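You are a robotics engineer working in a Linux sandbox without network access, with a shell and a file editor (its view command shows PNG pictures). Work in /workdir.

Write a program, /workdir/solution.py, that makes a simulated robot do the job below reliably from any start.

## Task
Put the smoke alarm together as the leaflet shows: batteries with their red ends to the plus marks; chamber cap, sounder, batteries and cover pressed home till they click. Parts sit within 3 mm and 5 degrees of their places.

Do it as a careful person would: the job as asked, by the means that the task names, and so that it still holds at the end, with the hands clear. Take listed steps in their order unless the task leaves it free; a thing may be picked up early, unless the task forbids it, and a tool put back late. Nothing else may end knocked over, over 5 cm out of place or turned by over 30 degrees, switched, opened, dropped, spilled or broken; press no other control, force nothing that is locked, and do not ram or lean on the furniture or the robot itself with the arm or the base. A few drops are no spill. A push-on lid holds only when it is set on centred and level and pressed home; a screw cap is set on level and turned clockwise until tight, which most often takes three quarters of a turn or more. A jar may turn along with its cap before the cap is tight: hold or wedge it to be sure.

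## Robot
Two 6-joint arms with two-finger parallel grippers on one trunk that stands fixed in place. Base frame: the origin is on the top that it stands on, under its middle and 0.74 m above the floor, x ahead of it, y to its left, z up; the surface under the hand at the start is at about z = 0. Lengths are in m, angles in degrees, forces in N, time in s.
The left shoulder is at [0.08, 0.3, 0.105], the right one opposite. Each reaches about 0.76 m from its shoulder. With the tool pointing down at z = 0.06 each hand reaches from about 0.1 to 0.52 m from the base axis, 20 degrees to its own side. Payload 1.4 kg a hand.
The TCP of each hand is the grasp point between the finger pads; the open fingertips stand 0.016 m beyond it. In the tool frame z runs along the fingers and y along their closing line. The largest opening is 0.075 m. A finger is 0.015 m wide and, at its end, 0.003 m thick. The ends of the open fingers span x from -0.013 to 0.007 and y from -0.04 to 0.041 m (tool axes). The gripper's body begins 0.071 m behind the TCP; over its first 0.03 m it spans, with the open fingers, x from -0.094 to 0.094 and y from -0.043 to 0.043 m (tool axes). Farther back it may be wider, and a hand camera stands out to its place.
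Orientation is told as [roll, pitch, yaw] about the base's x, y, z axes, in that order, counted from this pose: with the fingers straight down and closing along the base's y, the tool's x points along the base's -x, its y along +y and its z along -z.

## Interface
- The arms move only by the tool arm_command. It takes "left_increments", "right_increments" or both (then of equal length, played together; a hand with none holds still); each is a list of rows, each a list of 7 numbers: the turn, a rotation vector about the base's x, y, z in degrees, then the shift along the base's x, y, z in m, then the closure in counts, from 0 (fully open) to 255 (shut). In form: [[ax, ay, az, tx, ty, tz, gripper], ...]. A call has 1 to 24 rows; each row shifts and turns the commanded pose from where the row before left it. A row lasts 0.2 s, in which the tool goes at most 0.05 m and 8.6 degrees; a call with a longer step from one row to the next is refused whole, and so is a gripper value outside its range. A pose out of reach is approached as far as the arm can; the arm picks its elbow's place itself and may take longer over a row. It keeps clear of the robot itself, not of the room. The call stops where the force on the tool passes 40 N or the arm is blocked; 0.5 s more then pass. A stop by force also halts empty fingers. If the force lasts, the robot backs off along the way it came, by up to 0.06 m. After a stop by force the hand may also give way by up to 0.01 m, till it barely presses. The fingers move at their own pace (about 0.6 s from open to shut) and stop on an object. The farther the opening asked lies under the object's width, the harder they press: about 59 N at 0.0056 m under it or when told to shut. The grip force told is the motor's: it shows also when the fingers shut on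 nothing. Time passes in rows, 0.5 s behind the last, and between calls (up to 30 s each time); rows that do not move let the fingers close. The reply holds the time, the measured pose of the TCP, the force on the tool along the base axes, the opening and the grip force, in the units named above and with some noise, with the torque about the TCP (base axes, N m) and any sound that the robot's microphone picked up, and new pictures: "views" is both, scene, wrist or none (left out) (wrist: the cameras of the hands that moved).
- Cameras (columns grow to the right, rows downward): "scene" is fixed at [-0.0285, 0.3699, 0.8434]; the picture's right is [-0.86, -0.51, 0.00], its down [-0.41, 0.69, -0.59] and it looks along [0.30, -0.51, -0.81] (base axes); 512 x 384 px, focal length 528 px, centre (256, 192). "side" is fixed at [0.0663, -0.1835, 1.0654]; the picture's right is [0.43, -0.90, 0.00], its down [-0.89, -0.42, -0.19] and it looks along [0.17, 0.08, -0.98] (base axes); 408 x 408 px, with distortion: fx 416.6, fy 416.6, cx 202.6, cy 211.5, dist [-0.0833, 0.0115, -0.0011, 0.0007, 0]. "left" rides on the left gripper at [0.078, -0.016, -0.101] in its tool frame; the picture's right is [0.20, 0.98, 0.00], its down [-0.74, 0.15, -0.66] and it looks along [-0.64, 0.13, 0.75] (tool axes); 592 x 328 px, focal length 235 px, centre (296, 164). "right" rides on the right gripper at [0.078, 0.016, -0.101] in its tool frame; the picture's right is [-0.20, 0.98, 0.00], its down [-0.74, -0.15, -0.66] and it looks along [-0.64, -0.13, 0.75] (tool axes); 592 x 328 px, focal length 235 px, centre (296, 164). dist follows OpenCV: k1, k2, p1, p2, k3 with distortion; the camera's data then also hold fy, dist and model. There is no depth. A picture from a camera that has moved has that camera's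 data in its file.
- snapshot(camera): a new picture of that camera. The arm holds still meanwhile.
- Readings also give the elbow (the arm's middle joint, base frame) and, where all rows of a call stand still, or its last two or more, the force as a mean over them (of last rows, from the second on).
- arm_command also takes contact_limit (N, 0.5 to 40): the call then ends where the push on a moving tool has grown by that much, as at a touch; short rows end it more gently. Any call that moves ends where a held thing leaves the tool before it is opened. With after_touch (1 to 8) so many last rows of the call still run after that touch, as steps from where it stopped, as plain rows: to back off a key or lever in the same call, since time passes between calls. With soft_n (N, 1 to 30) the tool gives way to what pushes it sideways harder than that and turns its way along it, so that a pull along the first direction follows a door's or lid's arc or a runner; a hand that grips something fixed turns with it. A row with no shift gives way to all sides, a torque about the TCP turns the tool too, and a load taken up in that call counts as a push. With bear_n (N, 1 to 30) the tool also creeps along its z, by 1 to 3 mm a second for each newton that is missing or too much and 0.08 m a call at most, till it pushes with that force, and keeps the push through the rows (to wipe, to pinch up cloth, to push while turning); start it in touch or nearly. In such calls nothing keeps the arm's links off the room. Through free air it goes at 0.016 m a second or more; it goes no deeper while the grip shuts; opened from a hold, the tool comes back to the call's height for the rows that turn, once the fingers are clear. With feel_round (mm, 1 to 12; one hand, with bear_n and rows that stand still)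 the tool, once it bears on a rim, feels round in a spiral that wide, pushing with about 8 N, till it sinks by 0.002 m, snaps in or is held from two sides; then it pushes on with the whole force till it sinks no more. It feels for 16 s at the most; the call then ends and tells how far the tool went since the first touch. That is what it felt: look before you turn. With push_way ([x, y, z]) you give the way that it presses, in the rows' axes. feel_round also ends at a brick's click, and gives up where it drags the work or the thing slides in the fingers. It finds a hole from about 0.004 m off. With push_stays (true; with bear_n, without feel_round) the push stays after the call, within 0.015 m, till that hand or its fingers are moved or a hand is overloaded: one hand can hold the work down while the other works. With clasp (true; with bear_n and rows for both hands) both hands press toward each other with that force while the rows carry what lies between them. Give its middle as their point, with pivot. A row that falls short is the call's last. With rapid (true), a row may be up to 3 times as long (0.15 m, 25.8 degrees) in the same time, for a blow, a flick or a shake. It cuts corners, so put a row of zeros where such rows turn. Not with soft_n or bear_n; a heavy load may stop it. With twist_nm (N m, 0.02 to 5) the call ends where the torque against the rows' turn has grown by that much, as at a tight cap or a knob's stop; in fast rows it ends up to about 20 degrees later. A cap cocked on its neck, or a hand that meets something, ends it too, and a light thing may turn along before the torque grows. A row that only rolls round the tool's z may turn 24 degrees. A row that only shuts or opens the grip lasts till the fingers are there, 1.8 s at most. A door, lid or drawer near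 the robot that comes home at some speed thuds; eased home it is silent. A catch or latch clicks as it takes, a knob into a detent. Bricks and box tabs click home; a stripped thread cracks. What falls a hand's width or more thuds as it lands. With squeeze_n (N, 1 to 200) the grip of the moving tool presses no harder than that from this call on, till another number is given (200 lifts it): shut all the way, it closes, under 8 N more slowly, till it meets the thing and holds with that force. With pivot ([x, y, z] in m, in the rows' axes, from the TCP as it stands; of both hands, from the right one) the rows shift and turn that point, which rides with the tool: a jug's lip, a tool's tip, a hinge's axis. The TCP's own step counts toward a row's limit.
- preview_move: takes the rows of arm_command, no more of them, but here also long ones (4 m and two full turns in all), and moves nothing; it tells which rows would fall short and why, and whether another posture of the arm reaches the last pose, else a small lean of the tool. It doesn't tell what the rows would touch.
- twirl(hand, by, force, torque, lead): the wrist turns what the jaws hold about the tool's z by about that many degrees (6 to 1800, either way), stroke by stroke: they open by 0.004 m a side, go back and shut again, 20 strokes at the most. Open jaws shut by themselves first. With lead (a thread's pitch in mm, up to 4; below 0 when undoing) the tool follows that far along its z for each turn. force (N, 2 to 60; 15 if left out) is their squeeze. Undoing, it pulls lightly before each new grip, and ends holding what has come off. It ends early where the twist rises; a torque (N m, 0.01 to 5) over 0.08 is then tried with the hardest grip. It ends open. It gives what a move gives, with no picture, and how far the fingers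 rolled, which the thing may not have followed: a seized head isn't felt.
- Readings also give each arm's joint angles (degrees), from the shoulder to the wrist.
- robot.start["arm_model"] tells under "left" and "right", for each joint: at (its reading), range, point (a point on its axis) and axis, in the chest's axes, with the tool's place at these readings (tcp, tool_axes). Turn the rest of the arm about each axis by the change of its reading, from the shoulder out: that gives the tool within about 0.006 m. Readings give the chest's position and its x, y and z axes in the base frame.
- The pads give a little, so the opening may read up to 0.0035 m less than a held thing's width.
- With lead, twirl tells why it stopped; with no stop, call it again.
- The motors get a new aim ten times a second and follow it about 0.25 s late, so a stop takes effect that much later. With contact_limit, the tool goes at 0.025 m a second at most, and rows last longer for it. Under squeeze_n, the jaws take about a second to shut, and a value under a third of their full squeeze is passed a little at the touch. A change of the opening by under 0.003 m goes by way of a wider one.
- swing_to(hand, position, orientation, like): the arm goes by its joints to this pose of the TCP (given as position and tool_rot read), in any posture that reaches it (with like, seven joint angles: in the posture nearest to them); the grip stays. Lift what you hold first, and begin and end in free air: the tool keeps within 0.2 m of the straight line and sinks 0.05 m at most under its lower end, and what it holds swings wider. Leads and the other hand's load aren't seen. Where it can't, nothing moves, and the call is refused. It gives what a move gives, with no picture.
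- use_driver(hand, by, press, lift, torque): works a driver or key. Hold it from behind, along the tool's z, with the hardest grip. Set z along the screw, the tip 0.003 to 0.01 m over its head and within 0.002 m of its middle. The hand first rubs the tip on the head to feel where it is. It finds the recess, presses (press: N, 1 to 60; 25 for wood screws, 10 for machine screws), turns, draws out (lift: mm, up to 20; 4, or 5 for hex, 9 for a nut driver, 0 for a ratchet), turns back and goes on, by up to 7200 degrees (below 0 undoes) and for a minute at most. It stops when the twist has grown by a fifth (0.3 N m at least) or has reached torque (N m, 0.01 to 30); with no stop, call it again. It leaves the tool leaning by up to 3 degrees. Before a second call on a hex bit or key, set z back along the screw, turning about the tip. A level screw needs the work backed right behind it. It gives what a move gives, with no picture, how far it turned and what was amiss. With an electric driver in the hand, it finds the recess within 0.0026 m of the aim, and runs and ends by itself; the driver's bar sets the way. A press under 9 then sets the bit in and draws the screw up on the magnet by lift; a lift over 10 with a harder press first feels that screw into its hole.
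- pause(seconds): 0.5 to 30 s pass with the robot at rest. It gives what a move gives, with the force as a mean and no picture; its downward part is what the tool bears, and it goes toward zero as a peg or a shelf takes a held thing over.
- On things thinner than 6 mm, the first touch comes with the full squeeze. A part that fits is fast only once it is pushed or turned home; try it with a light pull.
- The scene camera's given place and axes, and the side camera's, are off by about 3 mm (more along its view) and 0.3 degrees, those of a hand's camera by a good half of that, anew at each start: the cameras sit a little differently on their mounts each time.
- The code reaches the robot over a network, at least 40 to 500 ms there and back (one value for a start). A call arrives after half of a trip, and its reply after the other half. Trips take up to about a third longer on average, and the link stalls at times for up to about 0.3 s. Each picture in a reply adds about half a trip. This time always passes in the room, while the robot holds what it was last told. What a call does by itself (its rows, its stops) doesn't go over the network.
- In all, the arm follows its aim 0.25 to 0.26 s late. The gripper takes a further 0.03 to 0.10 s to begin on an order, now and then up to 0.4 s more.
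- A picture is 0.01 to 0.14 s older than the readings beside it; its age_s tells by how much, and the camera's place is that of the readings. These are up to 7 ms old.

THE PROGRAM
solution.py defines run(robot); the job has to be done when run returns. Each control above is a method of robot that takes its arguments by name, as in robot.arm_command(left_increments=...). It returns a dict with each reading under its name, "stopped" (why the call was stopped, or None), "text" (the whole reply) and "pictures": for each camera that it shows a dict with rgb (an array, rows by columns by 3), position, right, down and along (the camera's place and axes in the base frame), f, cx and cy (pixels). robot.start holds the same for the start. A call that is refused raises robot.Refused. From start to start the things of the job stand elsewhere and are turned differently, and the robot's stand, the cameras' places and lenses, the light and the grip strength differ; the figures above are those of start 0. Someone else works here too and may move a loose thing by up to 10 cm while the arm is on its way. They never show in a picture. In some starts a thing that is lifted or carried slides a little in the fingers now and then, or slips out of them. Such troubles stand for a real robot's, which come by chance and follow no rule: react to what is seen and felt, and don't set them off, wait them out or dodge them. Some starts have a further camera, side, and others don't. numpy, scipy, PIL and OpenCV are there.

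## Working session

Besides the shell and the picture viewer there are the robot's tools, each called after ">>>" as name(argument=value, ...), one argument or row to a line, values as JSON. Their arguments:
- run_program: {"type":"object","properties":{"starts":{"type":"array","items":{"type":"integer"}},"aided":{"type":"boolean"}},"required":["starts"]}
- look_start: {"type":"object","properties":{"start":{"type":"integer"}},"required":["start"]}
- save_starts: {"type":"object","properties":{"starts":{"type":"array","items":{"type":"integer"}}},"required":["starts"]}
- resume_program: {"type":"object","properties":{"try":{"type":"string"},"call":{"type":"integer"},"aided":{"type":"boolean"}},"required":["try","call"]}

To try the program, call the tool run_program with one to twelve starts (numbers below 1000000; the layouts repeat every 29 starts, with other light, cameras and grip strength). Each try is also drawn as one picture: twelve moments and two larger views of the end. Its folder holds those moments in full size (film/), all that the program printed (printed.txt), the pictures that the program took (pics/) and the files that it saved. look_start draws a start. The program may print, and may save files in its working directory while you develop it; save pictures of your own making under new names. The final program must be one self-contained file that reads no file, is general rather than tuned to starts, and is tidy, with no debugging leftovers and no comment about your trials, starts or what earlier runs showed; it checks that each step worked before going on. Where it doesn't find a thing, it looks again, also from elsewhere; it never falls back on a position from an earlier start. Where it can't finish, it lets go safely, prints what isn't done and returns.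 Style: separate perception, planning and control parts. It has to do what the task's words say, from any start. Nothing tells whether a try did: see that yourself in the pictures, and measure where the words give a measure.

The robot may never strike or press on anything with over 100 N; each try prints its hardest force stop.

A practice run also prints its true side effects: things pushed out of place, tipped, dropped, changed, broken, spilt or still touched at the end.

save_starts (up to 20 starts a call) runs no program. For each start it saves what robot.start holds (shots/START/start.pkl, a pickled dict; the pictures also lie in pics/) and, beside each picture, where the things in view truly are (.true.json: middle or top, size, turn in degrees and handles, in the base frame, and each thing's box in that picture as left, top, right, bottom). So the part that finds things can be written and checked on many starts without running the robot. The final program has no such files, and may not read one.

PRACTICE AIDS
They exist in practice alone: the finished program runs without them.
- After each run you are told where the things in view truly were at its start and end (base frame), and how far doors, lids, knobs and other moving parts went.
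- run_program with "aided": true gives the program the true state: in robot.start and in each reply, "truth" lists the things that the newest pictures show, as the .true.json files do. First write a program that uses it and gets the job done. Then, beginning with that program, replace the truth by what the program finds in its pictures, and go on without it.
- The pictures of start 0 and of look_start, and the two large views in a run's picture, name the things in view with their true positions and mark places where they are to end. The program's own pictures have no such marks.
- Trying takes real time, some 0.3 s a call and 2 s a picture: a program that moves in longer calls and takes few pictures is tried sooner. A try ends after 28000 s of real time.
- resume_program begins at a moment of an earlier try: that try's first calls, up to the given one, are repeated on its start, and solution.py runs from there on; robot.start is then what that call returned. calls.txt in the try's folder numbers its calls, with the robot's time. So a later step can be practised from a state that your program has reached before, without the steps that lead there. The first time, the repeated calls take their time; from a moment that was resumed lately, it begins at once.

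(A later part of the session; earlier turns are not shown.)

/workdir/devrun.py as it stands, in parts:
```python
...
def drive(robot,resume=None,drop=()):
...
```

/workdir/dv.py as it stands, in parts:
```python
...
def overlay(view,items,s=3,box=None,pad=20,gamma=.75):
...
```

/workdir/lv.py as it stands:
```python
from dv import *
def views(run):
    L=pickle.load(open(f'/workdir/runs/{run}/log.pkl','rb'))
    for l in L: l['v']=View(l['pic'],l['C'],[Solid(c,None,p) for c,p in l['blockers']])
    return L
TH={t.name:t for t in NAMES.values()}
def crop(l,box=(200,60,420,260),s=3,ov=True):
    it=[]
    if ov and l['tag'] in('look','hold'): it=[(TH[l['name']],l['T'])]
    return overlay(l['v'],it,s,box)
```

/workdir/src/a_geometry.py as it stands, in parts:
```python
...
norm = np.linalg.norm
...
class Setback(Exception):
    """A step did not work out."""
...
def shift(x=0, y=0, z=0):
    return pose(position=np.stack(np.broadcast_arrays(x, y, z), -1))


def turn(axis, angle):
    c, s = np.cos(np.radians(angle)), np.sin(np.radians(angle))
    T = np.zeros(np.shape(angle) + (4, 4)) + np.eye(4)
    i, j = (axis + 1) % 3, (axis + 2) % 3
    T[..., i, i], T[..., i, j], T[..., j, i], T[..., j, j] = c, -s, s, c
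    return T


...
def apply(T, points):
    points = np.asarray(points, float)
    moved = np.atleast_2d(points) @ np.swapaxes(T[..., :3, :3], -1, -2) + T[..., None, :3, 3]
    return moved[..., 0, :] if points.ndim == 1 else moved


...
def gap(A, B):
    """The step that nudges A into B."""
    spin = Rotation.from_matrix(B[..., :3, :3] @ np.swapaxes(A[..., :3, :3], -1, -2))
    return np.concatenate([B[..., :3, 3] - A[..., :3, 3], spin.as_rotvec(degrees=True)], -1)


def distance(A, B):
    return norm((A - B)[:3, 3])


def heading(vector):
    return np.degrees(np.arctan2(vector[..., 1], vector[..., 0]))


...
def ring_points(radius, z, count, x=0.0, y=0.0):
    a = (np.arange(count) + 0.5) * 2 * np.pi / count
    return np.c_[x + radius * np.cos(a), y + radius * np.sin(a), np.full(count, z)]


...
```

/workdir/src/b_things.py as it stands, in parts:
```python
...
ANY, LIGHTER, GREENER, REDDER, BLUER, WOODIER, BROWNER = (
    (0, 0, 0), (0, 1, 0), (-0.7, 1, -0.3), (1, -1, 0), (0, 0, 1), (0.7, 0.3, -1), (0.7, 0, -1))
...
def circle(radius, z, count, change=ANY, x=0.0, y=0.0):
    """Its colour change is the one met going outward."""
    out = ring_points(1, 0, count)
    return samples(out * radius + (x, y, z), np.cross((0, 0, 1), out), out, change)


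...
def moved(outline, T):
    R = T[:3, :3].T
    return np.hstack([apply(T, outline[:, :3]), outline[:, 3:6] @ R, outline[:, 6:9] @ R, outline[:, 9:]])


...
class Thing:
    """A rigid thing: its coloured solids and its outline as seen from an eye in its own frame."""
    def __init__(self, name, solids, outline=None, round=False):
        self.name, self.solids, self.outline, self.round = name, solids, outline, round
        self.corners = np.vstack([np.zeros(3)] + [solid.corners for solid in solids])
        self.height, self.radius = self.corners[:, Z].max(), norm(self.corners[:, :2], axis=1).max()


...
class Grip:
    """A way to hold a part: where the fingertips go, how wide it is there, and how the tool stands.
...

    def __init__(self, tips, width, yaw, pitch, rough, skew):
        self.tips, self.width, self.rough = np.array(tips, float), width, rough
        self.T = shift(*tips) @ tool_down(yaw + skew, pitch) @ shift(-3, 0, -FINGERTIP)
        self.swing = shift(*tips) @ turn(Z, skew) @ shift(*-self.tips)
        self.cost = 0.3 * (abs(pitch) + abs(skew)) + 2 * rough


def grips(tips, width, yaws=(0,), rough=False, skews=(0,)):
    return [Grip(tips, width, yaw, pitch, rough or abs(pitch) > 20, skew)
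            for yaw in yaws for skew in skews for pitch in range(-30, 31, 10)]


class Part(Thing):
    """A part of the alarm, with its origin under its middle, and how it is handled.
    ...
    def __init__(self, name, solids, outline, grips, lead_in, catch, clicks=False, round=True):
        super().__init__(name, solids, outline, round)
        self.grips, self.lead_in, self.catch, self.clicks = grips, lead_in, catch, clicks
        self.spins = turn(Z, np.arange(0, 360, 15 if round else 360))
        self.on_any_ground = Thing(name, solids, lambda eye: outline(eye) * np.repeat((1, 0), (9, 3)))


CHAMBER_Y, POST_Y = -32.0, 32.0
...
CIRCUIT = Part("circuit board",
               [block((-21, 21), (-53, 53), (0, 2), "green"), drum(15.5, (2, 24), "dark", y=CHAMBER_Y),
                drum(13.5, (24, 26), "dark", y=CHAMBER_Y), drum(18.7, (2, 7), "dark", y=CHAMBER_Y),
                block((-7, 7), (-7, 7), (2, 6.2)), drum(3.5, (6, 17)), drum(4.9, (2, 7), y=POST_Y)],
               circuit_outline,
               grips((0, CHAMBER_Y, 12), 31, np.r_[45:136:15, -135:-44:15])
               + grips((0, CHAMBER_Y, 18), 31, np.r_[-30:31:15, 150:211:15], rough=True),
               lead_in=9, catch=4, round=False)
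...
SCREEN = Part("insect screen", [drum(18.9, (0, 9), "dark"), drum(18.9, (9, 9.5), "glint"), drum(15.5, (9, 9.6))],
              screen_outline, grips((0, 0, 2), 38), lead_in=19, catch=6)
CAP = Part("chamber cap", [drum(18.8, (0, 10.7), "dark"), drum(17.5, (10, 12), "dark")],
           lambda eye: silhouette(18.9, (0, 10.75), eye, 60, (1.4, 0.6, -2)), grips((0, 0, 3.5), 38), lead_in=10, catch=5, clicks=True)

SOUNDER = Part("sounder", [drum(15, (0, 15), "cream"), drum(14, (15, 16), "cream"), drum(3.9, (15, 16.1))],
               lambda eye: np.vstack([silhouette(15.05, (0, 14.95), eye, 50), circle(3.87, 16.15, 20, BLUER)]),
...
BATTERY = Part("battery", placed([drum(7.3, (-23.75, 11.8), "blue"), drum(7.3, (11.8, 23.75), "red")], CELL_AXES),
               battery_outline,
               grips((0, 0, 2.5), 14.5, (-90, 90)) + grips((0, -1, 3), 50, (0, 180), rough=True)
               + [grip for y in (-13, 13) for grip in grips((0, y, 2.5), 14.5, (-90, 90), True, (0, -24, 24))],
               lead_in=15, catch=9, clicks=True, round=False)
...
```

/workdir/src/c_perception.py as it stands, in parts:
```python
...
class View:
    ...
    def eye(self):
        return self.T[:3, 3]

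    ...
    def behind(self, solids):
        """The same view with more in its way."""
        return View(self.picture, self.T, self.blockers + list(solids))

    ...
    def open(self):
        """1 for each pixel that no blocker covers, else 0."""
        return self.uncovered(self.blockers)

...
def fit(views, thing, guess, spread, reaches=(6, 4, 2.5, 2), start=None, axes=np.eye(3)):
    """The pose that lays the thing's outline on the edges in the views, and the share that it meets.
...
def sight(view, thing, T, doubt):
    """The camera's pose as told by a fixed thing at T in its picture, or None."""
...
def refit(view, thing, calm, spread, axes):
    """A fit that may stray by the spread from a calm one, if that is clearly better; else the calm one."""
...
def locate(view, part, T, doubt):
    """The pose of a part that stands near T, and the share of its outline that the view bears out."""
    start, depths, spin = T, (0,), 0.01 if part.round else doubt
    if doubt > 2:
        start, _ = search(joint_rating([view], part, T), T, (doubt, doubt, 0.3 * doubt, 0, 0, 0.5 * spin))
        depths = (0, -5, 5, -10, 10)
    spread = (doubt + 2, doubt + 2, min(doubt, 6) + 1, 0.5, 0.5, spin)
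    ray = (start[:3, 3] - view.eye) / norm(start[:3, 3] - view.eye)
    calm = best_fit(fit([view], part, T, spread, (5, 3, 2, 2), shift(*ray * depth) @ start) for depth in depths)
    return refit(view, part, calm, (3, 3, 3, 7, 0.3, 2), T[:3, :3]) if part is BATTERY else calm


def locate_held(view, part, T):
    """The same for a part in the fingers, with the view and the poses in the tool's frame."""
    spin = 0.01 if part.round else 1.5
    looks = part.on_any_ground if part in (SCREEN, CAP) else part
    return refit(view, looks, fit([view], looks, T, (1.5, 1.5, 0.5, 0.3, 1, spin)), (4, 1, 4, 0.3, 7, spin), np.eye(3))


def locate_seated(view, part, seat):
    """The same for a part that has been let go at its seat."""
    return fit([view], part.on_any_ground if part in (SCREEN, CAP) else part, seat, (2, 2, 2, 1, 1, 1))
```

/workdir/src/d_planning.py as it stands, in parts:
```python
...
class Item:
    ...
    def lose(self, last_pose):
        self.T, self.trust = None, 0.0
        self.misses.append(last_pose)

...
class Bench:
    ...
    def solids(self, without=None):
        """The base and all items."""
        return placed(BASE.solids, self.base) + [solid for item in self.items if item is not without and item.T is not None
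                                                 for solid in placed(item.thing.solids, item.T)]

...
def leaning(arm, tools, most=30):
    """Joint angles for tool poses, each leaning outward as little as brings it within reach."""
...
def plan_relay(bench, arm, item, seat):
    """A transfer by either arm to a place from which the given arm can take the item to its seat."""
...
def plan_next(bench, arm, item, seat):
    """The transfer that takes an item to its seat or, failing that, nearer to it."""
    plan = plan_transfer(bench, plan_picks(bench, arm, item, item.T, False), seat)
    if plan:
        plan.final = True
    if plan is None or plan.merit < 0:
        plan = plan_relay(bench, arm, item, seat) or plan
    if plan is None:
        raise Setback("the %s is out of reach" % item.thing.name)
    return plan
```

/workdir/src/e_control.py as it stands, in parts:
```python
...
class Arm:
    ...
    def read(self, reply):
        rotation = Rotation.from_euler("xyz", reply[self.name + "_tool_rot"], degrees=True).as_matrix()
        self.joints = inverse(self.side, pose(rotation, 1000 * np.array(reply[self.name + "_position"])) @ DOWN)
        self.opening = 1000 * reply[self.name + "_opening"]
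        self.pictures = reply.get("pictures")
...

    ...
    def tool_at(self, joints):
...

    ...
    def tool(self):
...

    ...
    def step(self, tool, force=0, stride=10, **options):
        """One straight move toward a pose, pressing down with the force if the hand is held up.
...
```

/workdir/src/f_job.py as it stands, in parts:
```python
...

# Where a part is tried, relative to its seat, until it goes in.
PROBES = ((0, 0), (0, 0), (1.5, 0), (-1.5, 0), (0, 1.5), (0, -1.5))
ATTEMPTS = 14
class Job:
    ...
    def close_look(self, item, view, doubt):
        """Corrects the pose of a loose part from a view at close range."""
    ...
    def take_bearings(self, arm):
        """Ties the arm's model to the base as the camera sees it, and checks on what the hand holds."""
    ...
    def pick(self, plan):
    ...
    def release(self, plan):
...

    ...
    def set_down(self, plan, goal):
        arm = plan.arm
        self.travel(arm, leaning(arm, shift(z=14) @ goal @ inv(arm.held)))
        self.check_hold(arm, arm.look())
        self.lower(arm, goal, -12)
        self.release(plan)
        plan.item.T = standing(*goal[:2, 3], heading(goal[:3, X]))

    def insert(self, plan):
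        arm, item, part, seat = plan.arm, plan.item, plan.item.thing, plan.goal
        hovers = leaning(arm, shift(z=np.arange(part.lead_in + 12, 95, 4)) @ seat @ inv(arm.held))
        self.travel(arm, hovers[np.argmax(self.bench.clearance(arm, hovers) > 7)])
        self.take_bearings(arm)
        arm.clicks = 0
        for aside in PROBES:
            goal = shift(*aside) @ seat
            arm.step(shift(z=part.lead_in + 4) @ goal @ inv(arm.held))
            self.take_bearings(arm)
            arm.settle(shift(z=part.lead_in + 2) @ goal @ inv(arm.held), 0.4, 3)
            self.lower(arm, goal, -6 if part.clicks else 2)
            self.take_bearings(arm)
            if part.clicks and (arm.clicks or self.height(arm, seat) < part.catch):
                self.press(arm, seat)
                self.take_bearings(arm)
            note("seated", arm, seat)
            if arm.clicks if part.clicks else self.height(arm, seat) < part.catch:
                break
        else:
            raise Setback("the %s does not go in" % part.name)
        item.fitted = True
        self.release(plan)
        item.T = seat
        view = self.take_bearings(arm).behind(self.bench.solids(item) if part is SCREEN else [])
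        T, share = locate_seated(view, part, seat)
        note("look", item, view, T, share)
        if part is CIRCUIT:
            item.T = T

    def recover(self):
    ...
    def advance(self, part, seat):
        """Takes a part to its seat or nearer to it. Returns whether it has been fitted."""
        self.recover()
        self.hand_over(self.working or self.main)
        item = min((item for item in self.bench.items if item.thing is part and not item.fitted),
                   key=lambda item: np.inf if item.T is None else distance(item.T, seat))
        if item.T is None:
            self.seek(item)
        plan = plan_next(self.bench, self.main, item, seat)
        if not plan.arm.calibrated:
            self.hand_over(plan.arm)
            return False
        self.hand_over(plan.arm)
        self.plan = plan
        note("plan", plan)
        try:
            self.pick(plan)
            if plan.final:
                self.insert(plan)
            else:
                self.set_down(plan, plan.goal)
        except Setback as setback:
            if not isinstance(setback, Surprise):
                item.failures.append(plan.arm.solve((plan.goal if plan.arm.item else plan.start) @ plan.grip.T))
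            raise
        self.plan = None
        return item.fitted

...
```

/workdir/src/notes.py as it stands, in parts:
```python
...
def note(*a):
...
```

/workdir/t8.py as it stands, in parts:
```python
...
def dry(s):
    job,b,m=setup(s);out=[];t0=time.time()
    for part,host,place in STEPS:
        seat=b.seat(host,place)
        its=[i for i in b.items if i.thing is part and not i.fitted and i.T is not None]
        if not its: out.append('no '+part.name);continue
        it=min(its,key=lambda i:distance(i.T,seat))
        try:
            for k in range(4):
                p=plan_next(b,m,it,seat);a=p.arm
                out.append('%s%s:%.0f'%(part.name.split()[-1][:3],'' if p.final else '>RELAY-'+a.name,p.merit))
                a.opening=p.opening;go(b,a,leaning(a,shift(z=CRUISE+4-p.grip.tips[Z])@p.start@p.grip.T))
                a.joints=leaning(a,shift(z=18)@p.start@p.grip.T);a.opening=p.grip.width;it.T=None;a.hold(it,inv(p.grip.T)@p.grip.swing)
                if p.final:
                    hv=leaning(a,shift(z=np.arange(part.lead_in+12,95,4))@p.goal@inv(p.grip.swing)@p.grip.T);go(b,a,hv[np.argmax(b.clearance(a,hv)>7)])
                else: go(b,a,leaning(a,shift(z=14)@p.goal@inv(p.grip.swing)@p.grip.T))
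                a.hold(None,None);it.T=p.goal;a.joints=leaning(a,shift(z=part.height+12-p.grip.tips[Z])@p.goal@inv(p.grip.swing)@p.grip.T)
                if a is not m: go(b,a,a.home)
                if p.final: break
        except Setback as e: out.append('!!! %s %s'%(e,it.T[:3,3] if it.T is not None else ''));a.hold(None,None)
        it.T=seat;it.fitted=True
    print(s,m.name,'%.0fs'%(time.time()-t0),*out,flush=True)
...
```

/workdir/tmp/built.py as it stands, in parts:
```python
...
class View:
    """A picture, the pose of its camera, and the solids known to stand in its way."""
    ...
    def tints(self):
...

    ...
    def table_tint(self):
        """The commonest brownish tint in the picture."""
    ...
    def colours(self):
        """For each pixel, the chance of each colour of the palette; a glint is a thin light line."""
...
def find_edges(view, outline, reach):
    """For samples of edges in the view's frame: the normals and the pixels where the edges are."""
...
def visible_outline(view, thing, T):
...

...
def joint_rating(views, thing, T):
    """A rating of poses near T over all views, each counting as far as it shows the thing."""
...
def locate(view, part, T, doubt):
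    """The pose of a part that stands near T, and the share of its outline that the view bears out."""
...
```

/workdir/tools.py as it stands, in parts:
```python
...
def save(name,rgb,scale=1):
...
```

```bash
cd /workdir; grep -H "left the tool" runs/*/dev.txt | cut -c1-200; grep -H "Setback" runs/01[789]*/dev.txt | cut -c1-150 | sort | uniq -c | sort -rn | head -30; sed -n '/^271 look/,/^280/p' runs/019_start4/dev.txt | cut -c1-400
```

```text
runs/019_start4/dev.txt:   ! 276 arm_command stopped in row 10 (right hand): the held thing left the tool; the commanded pose is now the measured one ['stopped in row 10 (right hand): the held thing l
     13 runs/019_start7/dev.txt:233 Setback: the battery is out of reach
      1 runs/019_start7/dev.txt:a_geometry.Setback: the battery could not be fitted
      1 runs/019_start7/dev.txt:    raise Setback("the %s could not be fitted" % part.name)
      1 runs/019_start4/dev.txt:276 Setback: the right arm was stopped on its way
      1 runs/019_start4/dev.txt:230 Setback: the battery lies otherwise than thought
      1 runs/019_start25/dev.txt:a_geometry.Setback: the circuit board could not be fitted
      1 runs/019_start25/dev.txt:    raise Setback("the %s could not be fitted" % part.name)
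      1 runs/019_start12/dev.txt:a_geometry.Setback: the insect screen could not be fitted
      1 runs/019_start12/dev.txt:90 Setback: the right hand met something
      1 runs/019_start12/dev.txt:85 Setback: the right hand met something
      1 runs/019_start12/dev.txt:80 Setback: the right hand met something
      1 runs/019_start12/dev.txt:75 Setback: the right hand met something
      1 runs/019_start12/dev.txt:70 Setback: the right arm was stopped on its way
      1 runs/019_start12/dev.txt:67 Setback: there is no free way for the right arm
      1 runs/019_start12/dev.txt:66 Setback: there is no free way for the right arm
      1 runs/019_start12/dev.txt:64 Setback: the right hand met something
      1 runs/019_start12/dev.txt:59 Setback: the right arm was stopped on its way
      1 runs/019_start12/dev.txt:56 Setback: the right hand met something
      1 runs/019_start12/dev.txt:51 Setback: the right hand met something
      1 runs/019_start12/dev.txt:47 Setback: there is no free way for the right arm
      1 runs/019_start12/dev.txt:45 Setback: the right arm was stopped on its way
      1 runs/019_start12/dev.txt:43 Setback: the right hand met something
      1 runs/019_start12/dev.txt:    raise Setback("the %s could not be fitted" % part.name)
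      1 runs/018_start25/dev.txt:a_geometry.Setback: the chamber cap is not where it was
      1 runs/018_start25/dev.txt:    raise Setback("the %s is not where it was" % item.thing.name)
      1 runs/018_start0/dev.txt:a_geometry.Setback: the cover is not where it was
      1 runs/018_start0/dev.txt:    raise Setback("the %s is not where it was" % item.thing.name)
      1 runs/017_start4/dev.txt:a_geometry.Setback: the insect screen is not where it was
      1 runs/017_start4/dev.txt:    raise Setback("the %s is not where it was" % item.thing.name)
271 look battery [-0.33  0.52 -0.21 -0.04  0.09  0.29] 0.94 
275  hold [-0.31 -0.34 -0.17 -0.    0.14 -0.04] 1.00 at [ 2.85 -0.24 17.83] open 13.3 true [-186.2   30.8   25. ] yaw 21.0 tilt 1
   ! 276 arm_command stopped in row 10 (right hand): the held thing left the tool; the commanded pose is now the measured one ['stopped in row 10 (right hand): the held thing left the tool; the commanded pose is now the measured one']
276 Setback: the right arm was stopped on its way
280 t=416 cpu=62 PLAN right battery final from [-171.   29.   -0.] to [-44.   1.  30.] merit 8.6 open 38 tips [0.  0.  2.5] cost 3.0
```

```bash
cd /workdir; cat > q1.py <<'E'
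from lv import *
import glob,os
ims=[]
for r in sorted(glob.glob('runs/01[89]_*')):
    if not os.path.exists(r+'/log.pkl'): continue
    try: L=views(os.path.basename(r))
    except Exception as e: print(r,e);continue
    for l in L:
        if l['tag']=='look' and l['name']=='battery' and not l.get('seated'):
            T=l['T'];F=T@turn(Z,180)
            v=l['v']
            a=locate(v,BATTERY,T,1.5)[1];b=locate(v,BATTERY,F,3)[1];c=locate(v,BATTERY,F,10)[1]
            rate=joint_rating([v],BATTERY,T)
            print(r,l['n'],'%.2f flipped %.2f %.2f'%(a,b,c),'colour %.2f %.2f'%(rate(T),rate(F)))
        if l['tag']=='look' and l.get('seated') and l['name']=='insect screen':
            v=View(l['pic'],l['C'])
            ims.append(overlay(v,[],4,(230,70,380,190)))
print(len(ims))
if ims: save(np.hstack(ims[:3]),'tmp/a.png') if 0 else cv2.imwrite('tmp/a.png',np.hstack(ims[:3])[...,::-1])
E
rm -f tmp/a.png; python3 q1.py
```

```text
runs/018_start0 196 0.93 flipped 0.62 0.66 colour 0.94 0.07
runs/018_start0 198 0.92 flipped 0.49 0.50 colour 0.93 -0.01
runs/018_start0 200 0.93 flipped 0.48 0.48 colour 0.92 0.00
runs/018_start0 227 0.71 flipped 0.41 0.49 colour 0.75 0.05
runs/018_start0 233 0.89 flipped 0.51 0.55 colour 0.92 0.20
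runs/018_start0 235 0.93 flipped 0.50 0.52 colour 0.93 0.15
runs/018_start0 237 0.93 flipped 0.52 0.52 colour 0.92 0.05
runs/018_start0 272 0.84 flipped 0.54 0.54 colour 0.92 0.18
runs/018_start10 165 0.93 flipped 0.69 0.69 colour 0.95 0.26
runs/018_start10 167 0.91 flipped 0.68 0.68 colour 0.94 0.17
runs/018_start10 169 0.97 flipped 0.79 0.79 colour 0.94 0.15
runs/018_start10 184 0.94 flipped 0.54 0.55 colour 0.95 0.19
runs/018_start10 186 0.93 flipped 0.55 0.56 colour 0.95 0.17
runs/018_start10 188 0.92 flipped 0.49 0.49 colour 0.93 0.06
runs/018_start10 214 0.80 flipped 0.50 0.48 colour 0.92 0.15
runs/018_start10 219 0.96 flipped 0.55 0.54 colour 0.94 0.19
runs/018_start10 221 0.93 flipped 0.56 0.56 colour 0.95 0.16
runs/018_start10 223 0.93 flipped 0.52 0.54 colour 0.90 0.02
runs/018_start10 250 0.85 flipped 0.51 0.52 colour 0.89 0.14
runs/018_start20 174 0.96 flipped 0.62 0.53 colour 0.89 0.13
runs/018_start20 176 0.94 flipped 0.52 0.52 colour 0.88 0.13
runs/018_start20 178 0.97 flipped 0.52 0.49 colour 0.84 0.09
runs/018_start20 209 0.80 flipped 0.56 0.56 colour 0.89 0.14
runs/018_start20 214 0.96 flipped 0.54 0.56 colour 0.86 0.21
runs/018_start20 216 0.94 flipped 0.58 0.55 colour 0.78 0.14
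runs/018_start20 218 0.90 flipped 0.58 0.52 colour 0.75 0.09
runs/018_start20 251 0.90 flipped 0.62 0.62 colour 0.83 0.19
runs/019_start4 233 0.93 flipped 0.56 0.56 colour 0.90 0.19
runs/019_start4 235 0.93 flipped 0.49 0.56 colour 0.89 0.14
runs/019_start4 237 0.96 flipped 0.50 0.55 colour 0.87 0.03
runs/019_start4 267 0.94 flipped 0.52 0.52 colour 0.94 0.20
runs/019_start4 269 0.93 flipped 0.50 0.49 colour 0.94 0.16
runs/019_start4 271 0.96 flipped 0.52 0.54 colour 0.92 0.05
runs/019_start4 282 0.96 flipped 0.59 0.60 colour 0.92 0.23
runs/019_start4 284 0.96 flipped 0.54 0.54 colour 0.91 0.20
runs/019_start4 286 0.96 flipped 0.51 0.51 colour 0.86 0.15
runs/019_start7 166 0.92 flipped 0.65 0.61 colour 0.87 0.24
runs/019_start7 168 0.95 flipped 0.56 0.58 colour 0.84 0.18
runs/019_start7 170 0.90 flipped 0.56 0.56 colour 0.82 0.15
runs/019_start7 190 0.93 flipped 0.55 0.55 colour 0.95 0.20
runs/019_start7 192 0.94 flipped 0.55 0.55 colour 0.95 0.18
runs/019_start7 194 0.89 flipped 0.50 0.54 colour 0.93 0.10
2
```

View /workdir/tmp/a.png

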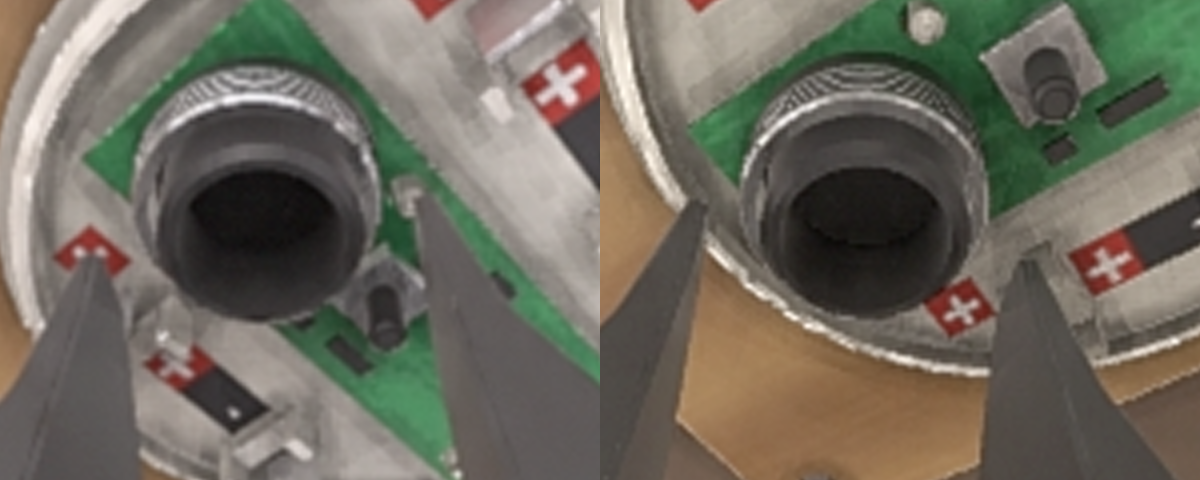

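```bash
cd /workdir; cat > q2.py <<'E'
from lv import *
import glob,os,collections
S=collections.defaultdict(list)
for r in sorted(glob.glob('runs/01[89]_*')):
    if not os.path.exists(r+'/log.pkl'): continue
    L=views(os.path.basename(r))
    for l in L:
        if l['tag']=='look':
            th=TH[l['name']];v=l['v'];T=l['T']
            seated=bool(l.get('seated')) or (T[2,3]>15)
            S[l['name'],seated].append((round(l['share'],2),round(float(joint_rating([v],th,T)(T)),2)))
for k,v in sorted(S.items()): print(k,*['%.2f/%.2f'%x for x in sorted(v,key=lambda x:x[1])[:12]])
E
python3 q2.py
```

```text
Traceback (most recent call last):
  File "/workdir/q2.py", line 11, in <module>
    S[l['name'],seated].append((round(l['share'],2),round(float(joint_rating([v],th,T)(T)),2)))
                                      ~^^^^^^^^^
KeyError: 'share'
```

```bash
cd /workdir; sed -i "s/round(l\['share'\],2)/round(l.get('share',0),2)/" q2.py; python3 q2.py
```

```text
('battery', np.False_) 0.00/0.75 0.00/0.78 0.91/0.82 0.00/0.84 0.96/0.84 0.00/0.86 0.96/0.86 0.94/0.87 0.92/0.87 0.00/0.88 0.00/0.89 0.94/0.89
('battery', np.True_) 0.00/0.75 0.00/0.83 0.00/0.89 0.00/0.89 0.85/0.89 0.00/0.92 0.00/0.92 0.84/0.92 0.78/0.93
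('chamber cap', np.False_) 0.00/0.00 0.00/0.69 0.00/0.80 0.70/0.85 0.00/0.86 0.83/0.86 0.89/0.88 0.91/0.89 0.82/0.89 0.00/0.91 0.00/0.91 0.92/0.91
('chamber cap', np.True_) 0.82/0.59 0.79/0.61 0.00/0.64 0.00/0.65 0.00/0.68
('circuit board', np.False_) 0.94/0.56 0.93/0.58 0.95/0.61 0.00/0.62 0.00/0.64 0.94/0.64 0.00/0.65 0.00/0.65 0.95/0.65 0.92/0.67 0.90/0.68 0.00/0.70
('circuit board', np.True_) 0.00/0.51 0.83/0.52 0.00/0.71 0.00/0.75 0.81/0.76 0.86/0.80 0.00/0.83
('cover', np.False_) 0.00/0.07 0.00/0.54 0.00/0.58 0.00/0.59 0.00/0.65 0.00/0.65 0.97/0.65 0.00/0.66 0.94/0.68 0.00/0.71 0.00/0.72 0.92/0.73
('cover', np.True_) 0.00/0.55 0.00/0.62 0.98/0.73
('insect screen', np.False_) 0.96/0.66 0.93/0.67 0.95/0.69 0.93/0.73 0.00/0.74 0.00/0.78 0.96/0.78 0.00/0.79 0.00/0.80 0.00/0.80 0.81/0.80 0.00/0.81
('insect screen', np.True_) 0.00/0.00 0.00/0.00 0.00/0.27 0.00/0.28 0.00/0.34 0.00/0.39
('plunger', np.False_) 0.98/0.83 0.00/0.84 0.00/0.86 1.00/0.87 0.00/0.88 0.00/0.88 1.00/0.88 0.00/0.89 1.00/0.89 0.96/0.89 0.00/0.90 0.00/0.90
('plunger', np.True_) 0.84/0.87 0.00/0.90 0.00/0.91 0.00/0.92 1.00/0.92
('sounder', np.False_) 0.00/0.77 0.00/0.78 0.00/0.80 0.00/0.80 0.00/0.81 0.00/0.84 0.00/0.90 0.95/0.90 0.00/0.91 0.00/0.92 0.99/0.92 1.00/0.93
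('sounder', np.True_) 0.00/0.87 0.00/0.88 1.00/0.88 0.00/0.89 0.97/0.90
```

```bash
cd /workdir; cat > q3.py <<'E'
from lv import *
import glob,os,collections
def ol(eye):
    o=circle(16,9.7,70,LIGHTER)
    return o[(o[:,6:8]@eye[:2])>0.3*norm(eye[:2])]
RIMS=Thing('x',[],ol)
for r in sorted(glob.glob('runs/01[789]_*')):
    if not os.path.exists(r+'/log.pkl'): continue
    try: L=views(os.path.basename(r))
    except Exception as e: continue
    P=None
    for l in L:
        if l['tag']=='look' and l['T'][2,3]>15 and l['name'] in('circuit board','insect screen'):
            if l['name']=='circuit board': P=l['T']
            v=View(l['pic'],l['C'],l['v'].blockers[:5]);seat=P@shift(0,CHAMBER_Y,7)
            T,s=fit([v],RIMS,seat,(.7,.7,1.5,.5,.5,.1),(4,3,2))
            o=visible_outline(v,RIMS,T);f,n,px=find_edges(v,moved(o,T),2)
            g=v.tints()[...,2]-v.table_tint[2]
            ring=ring_points(17.4,9.6,70);ring=ring[(ring[:,:2]@apply(inv(seat),v.eye)[:2])>0.3*17.4*norm(apply(inv(seat),v.eye)[:2])]
            print(r,l['name'],gap(seat,T),'%.2f'%s,'light %.2f'%v.pick(g[...,None],apply(T,ring)).mean(),'glint %.2f'%v.pick(v.colours[...,-1:],apply(T,ring)).mean())
E
python3 q3.py
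```

```text
runs/017_start10 circuit board [ 0.28  0.96 -0.59 -0.1   0.02  0.  ] 0.18 light -0.80 glint 0.23
runs/017_start10 insect screen [-0.88  0.77 -1.75 -0.05 -0.11  0.  ] 0.57 light 0.02 glint 0.90
runs/017_start4 circuit board [-0.03  0.05  0.04  0.   -0.    0.  ] 0.07 light -0.76 glint 0.12
runs/018_start0 circuit board [ 0.32  0.59  0.15 -0.06  0.03  0.  ] 0.11 light -0.68 glint 0.16
runs/018_start0 insect screen [-0.02 -0.19  0.24 -0.    0.01  0.  ] 0.79 light -0.15 glint 0.84
runs/018_start10 circuit board [ 0.28 -0.15  0.46  0.02  0.03 -0.  ] 0.07 light -0.73 glint 0.26
runs/018_start10 insect screen [-1.    0.42 -1.38 -0.01 -0.11  0.  ] 0.64 light 0.10 glint 0.98
runs/018_start20 circuit board [ 0.12  0.45 -0.3  -0.04 -0.   -0.  ] 0.14 light -0.82 glint 0.38
runs/018_start20 insect screen [-0.32  0.05 -0.39  0.01 -0.06  0.  ] 0.61 light -0.38 glint 0.95
runs/018_start25 circuit board [ 0.15 -0.25  0.29  0.03  0.02 -0.  ] 0.11 light -0.87 glint 0.22
runs/018_start25 insect screen [-0.64  0.1   0.19  0.01 -0.06  0.  ] 0.89 light 0.11 glint 1.00
runs/019_start12 circuit board [ 0.02  0.13  0.03 -0.01  0.01  0.  ] 0.21 light -0.83 glint 0.17
runs/019_start4 circuit board [ 0.03  0.   -0.19  0.01  0.01  0.  ] 0.11 light -0.72 glint 0.13
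runs/019_start4 insect screen [-0.81 -0.84 -1.61  0.11 -0.05  0.  ] 0.61 light 0.22 glint 1.00
runs/019_start7 circuit board [ 0.14 -0.06 -0.02  0.    0.01 -0.  ] 0.14 light -1.03 glint 0.24
runs/019_start7 insect screen [-0.89  0.58 -1.54 -0.02 -0.11  0.  ] 0.64 light 0.00 glint 0.99
```

```bash
cd /workdir; python3 - <<'E'
import re
def sub(path,a,b,cnt=1):
    s=open(path).read(); assert s.count(a)>=1,(path,a); open(path,'w').write(s.replace(a,b,cnt))
B='src/b_things.py';C='src/c_perception.py';F='src/f_job.py'
sub(B,'''    def __init__(self, tips, width, yaw, pitch, rough, skew):''','''    def __init__(self, tips, width, yaw, pitch, rough, skew, cost):''')
sub(B,'''self.cost = 0.3 * (abs(pitch) + abs(skew)) + 2 * rough''','''self.cost = cost + 0.3 * (abs(pitch) + abs(skew)) + 2 * rough''')
sub(B,'''def grips(tips, width, yaws=(0,), rough=False, skews=(0,)):
    return [Grip(tips, width, yaw, pitch, rough or abs(pitch) > 20, skew)''','''def grips(tips, width, yaws=(0,), rough=False, skews=(0,), cost=0):
    return [Grip(tips, width, yaw, pitch, rough or abs(pitch) > 20, skew, cost)''')
sub(B,'''               grips((0, CHAMBER_Y, 12), 31, np.r_[45:136:15, -135:-44:15])
''','''               grips((0, CHAMBER_Y, 12), 31, np.r_[-135:-44:15]) + grips((0, CHAMBER_Y, 12), 31, np.r_[45:136:15], cost=2)
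''')
sub(B,'''        self.on_any_ground = Thing(name, solids, lambda eye: outline(eye) * np.repeat((1, 0), (9, 3)))
''','''        self.in_hand = self.in_place = self

    def on_any_ground(self):
        """The part as it looks against something other than the table."""
        return Thing(self.name, self.solids, lambda eye: self.outline(eye) * np.repeat((1, 0), (9, 3)))
''')
sub(B,'''SOUNDER = Part(''','''
def screen_rim(eye):
    rim = circle(16, 9.7, 70, LIGHTER)
    return rim[rim[:, 6:8] @ eye[:2] > 0.3 * norm(eye[:2])]


SCREEN.in_hand, SCREEN.in_place = SCREEN.on_any_ground(), Thing(SCREEN.name, [], screen_rim)
CAP.in_hand = CAP.in_place = CAP.on_any_ground()

SOUNDER = Part(''')
sub(C,'''    return refit(view, part, calm, (3, 3, 3, 7, 0.3, 2), T[:3, :3]) if part is BATTERY else calm
''','''    T, share = refit(view, part, calm, (3, 3, 3, 7, 0.3, 2), T[:3, :3]) if part is BATTERY else calm
    return T, share * (joint_rating([view], part, T)(T) > 0.38)
''')
sub(C,'''    """The pose of a part that stands near T, and the share of its outline that the view bears out."""''','''    """The pose of a part that stands near T, and the share of its outline that the view bears out.

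    The share is zero where the colours are not the part's, as with a battery the other way round.
    """''')
sub(C,'''    looks = part.on_any_ground if part in (SCREEN, CAP) else part
    return refit(view, looks, fit([view], looks, T, (1.5, 1.5, 0.5, 0.3, 1, spin)), (4, 1, 4, 0.3, 7, spin), np.eye(3))''',
'''    calm = fit([view], part.in_hand, T, (1.5, 1.5, 0.5, 0.3, 1, spin))
    return refit(view, part.in_hand, calm, (4, 1, 4, 0.3, 7, spin), np.eye(3))''')
sub(C,'''    return fit([view], part.on_any_ground if part in (SCREEN, CAP) else part, seat, (2, 2, 2, 1, 1, 1))''',
'''    spread, reaches = ((0.7, 0.7, 1.5, 0.5, 0.5, 0.1), (4, 3, 2)) if part is SCREEN else ((2, 2, 2, 1, 1, 1), (6, 4, 2.5, 2))
    return fit([view], part.in_place, seat, spread, reaches)''')
sub(F,'''# Where a part is tried, relative to its seat, until it goes in.
PROBES = ((0, 0), (0, 0), (1.5, 0), (-1.5, 0), (0, 1.5), (0, -1.5))''','''# Where a part is tried until it goes in: off its seat along and across the camera's line of sight.
PROBES = ((0, 0), (0, 0), (1.5, 0), (-1.5, 0), (0, 1.5), (0, -1.5), (3, 0), (-3, 0))''')
sub(F,'''            goal = shift(*aside) @ seat
''','''            goal = shift(*apply(turn(Z, heading(arm.tool[:3, X])), (*aside, 0))) @ seat
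''')
sub(F,'''        item.fitted = True
        self.release(plan)
        item.T = seat
        view = self.take_bearings(arm).behind(self.bench.solids(item) if part is SCREEN else [])
        T, share = locate_seated(view, part, seat)
        note("look", item, view, T, share)
        if part is CIRCUIT:
            item.T = T
''','''        self.release(plan)
        self.confirm(arm, item, seat)

    def confirm(self, arm, item, seat):
        """Counts a part as fitted once the camera has seen it in its place."""
        part = item.thing
        for rise in (0, 25):
            if rise:
                arm.step(arm.tool_at(leaning(arm, shift(z=rise) @ arm.tool)))
            item.T, item.fitted = seat, True
            view = self.take_bearings(arm)
            T, share = locate_seated(view, part, seat)
            note("look", item, view, T, share)
            if share > 0.42 and distance(T, seat) < 5 and norm(gap(T, seat)[3:]) < 4:
                item.T = T if part is CIRCUIT else seat
                return
        item.fitted = False
        self.close_look(item, view, 8)
        raise Setback("the %s does not sit in its place" % part.name)
''')
sub(F,'''        plan = plan_next(self.bench, self.main, item, seat)
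''','''        plan = plan_next(self.bench, self.main, item, seat)
        if plan is None:
            item.lose(item.T)
            raise Setback("the %s seems to be out of reach" % part.name)
''')
sub('src/d_planning.py','''    if plan is None or plan.merit < 0:
        plan = plan_relay(bench, arm, item, seat) or plan
    if plan is None:
        raise Setback("the %s is out of reach" % item.thing.name)
    return plan''','''    if plan is None or plan.merit < 0:
        return plan_relay(bench, arm, item, seat) or plan
    return plan''')
sub('src/d_planning.py','''nearer to it."""
    plan = plan_transfer''','''nearer to it; or None."""
    plan = plan_transfer''')
E
sed -i 's/p=plan_next(b,m,it,seat);a=p.arm/p=plan_next(b,m,it,seat)\n                if p is None: raise Setback("out of reach")\n                a=p.arm/' t8.py
cat > solution.py <<'E'
import sys; sys.path.insert(0,'/workdir')
from devrun import *
def run(robot): drive(robot,None,())
E
python3 t8.py 4 7; grep -n "lower" runs/019_start25/dev.txt | head -30
```

```text
4 right 7s boa:16 scr:18 cap:17 sou:14 plu:20 bat:17 bat:17 cov:21
7 left 16s boa:20 scr:18 cap:10 sou:18 plu:21 bat>RELAY-left:23 bat:18 bat:11 cov>RELAY-right:22 cov:21
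13:44    lower [-0.68  0.81  8.84  0.13  0.17  0.01] F [-1.   2.2 -0.4]
14:45    lower [0.66 0.64 5.81 0.27 0.14 0.21] F [ 0.  -0.7  1.2]
15:46    lower [-0.54 -0.49  2.71 -0.03  0.06 -0.08] F [0.1 0.5 1.8]
16:47    lower [0.28 0.52 0.31 0.05 0.12 0.12] F [-1.1  0.7  2.7]
17:48    lower [-0.54 -0.07  0.43 -0.04  0.06  0.02] F [ 0.4 -0.3  4.9]
18:49    lower [-0.57  0.07  0.31  0.05  0.11  0.02] F [-0.5  0.7  5.2]
26:71    lower [-1.66 -0.55 10.65  0.02 -0.13 -0.03] F [ 0.1 -0.1  1.7]
27:72    lower [-1.9   1.53  5.81  0.58  0.7   0.18] F [-2.1  1.4 -0.8]
28:73    lower [-1.15 -1.71  2.23  0.01  0.16  0.08] F [ 3.  -1.7 -0.4]
29:74    lower [-1.92 -0.36 -0.19  0.11  0.17  0.18] F [ 3.2 -2.2  0.2]
30:75    lower [-0.93  0.04 -1.08 -0.11  0.18 -0.12] F [ 0.5 -0.4  2.6]
31:76    lower [-0.84  0.24 -1.38 -0.11  0.18 -0.12] F [ 0.1 -1.1  3.6]
32:77    lower [-1.33 -0.13 -1.89 -0.1   0.18 -0.12] F [ 0.2 -0.4  4.4]
40:93    lower [-0.43  0.67 12.88  0.24  0.09  0.21] F [-0.1  1.8  0.4]
41:94    lower [0.06 0.69 9.51 0.14 0.07 0.21] F [ 1.2 -3.5  0.2]
42:95    lower [-0.33 -0.87  6.14 -0.17  0.07  0.01] F [ 0.3 -0.6  0. ]
43:96    lower [ 0.66  0.31  3.64 -0.08  0.11  0.11] F [-0.8  0.6  0.5]
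44:97    lower [-0.77 -0.2   2.94  0.05  0.05 -0.19] F [-0.3  2.   0.2]
45:98    lower [-0.16 -0.13  1.02  0.15  0.08 -0.09] F [ 0.7 -1.5  4.9]
46:99    lower [ 0.68  0.04  1.09 -0.14 -0.01  0.01] F [ 0.3 -2.   1.4]
47:100    lower [-0.04 -0.13  0.29 -0.14 -0.01 -0.09] F [ 0.4 -0.8  3.9]
48:101    lower [-0.52 -0.33  0.38 -0.14 -0.02 -0.09] F [-0.5 -0.1  3.6]
49:102    lower [ 0.52  0.16  0.49 -0.14 -0.02  0.11] F [-1.5  1.3  3.9]
57:121    lower [ 0.   -1.84 12.78 -0.42 -0.62 -0.26] F [-4.5  5.3 -0.9]
58:122    lower [-0.36 -2.95  5.43  0.05  0.03 -0.18] F [-2.7  4.6 -0.6]
59:123    lower [ 0.65 -0.13  0.9   0.27  0.03  0.01] F [-1.   0.8 -0.8]
60:124    lower [-0.53 -1.53  1.   -0.09 -0.23 -0.18] F [ 4.8 -5.2  2. ]
61:125    lower [-0.16 -0.59 -0.36 -0.05 -0.14 -0.08] F [ 2.4 -3.9  4.5]
62:126    lower [ 0.42 -0.23  0.51 -0.09 -0.23  0.02] F [ 4.1 -7.3  4.5]
63:127    lower [-0.29 -0.57 -0.53 -0.   -0.05 -0.08] F [-2.   1.   1.8]
```

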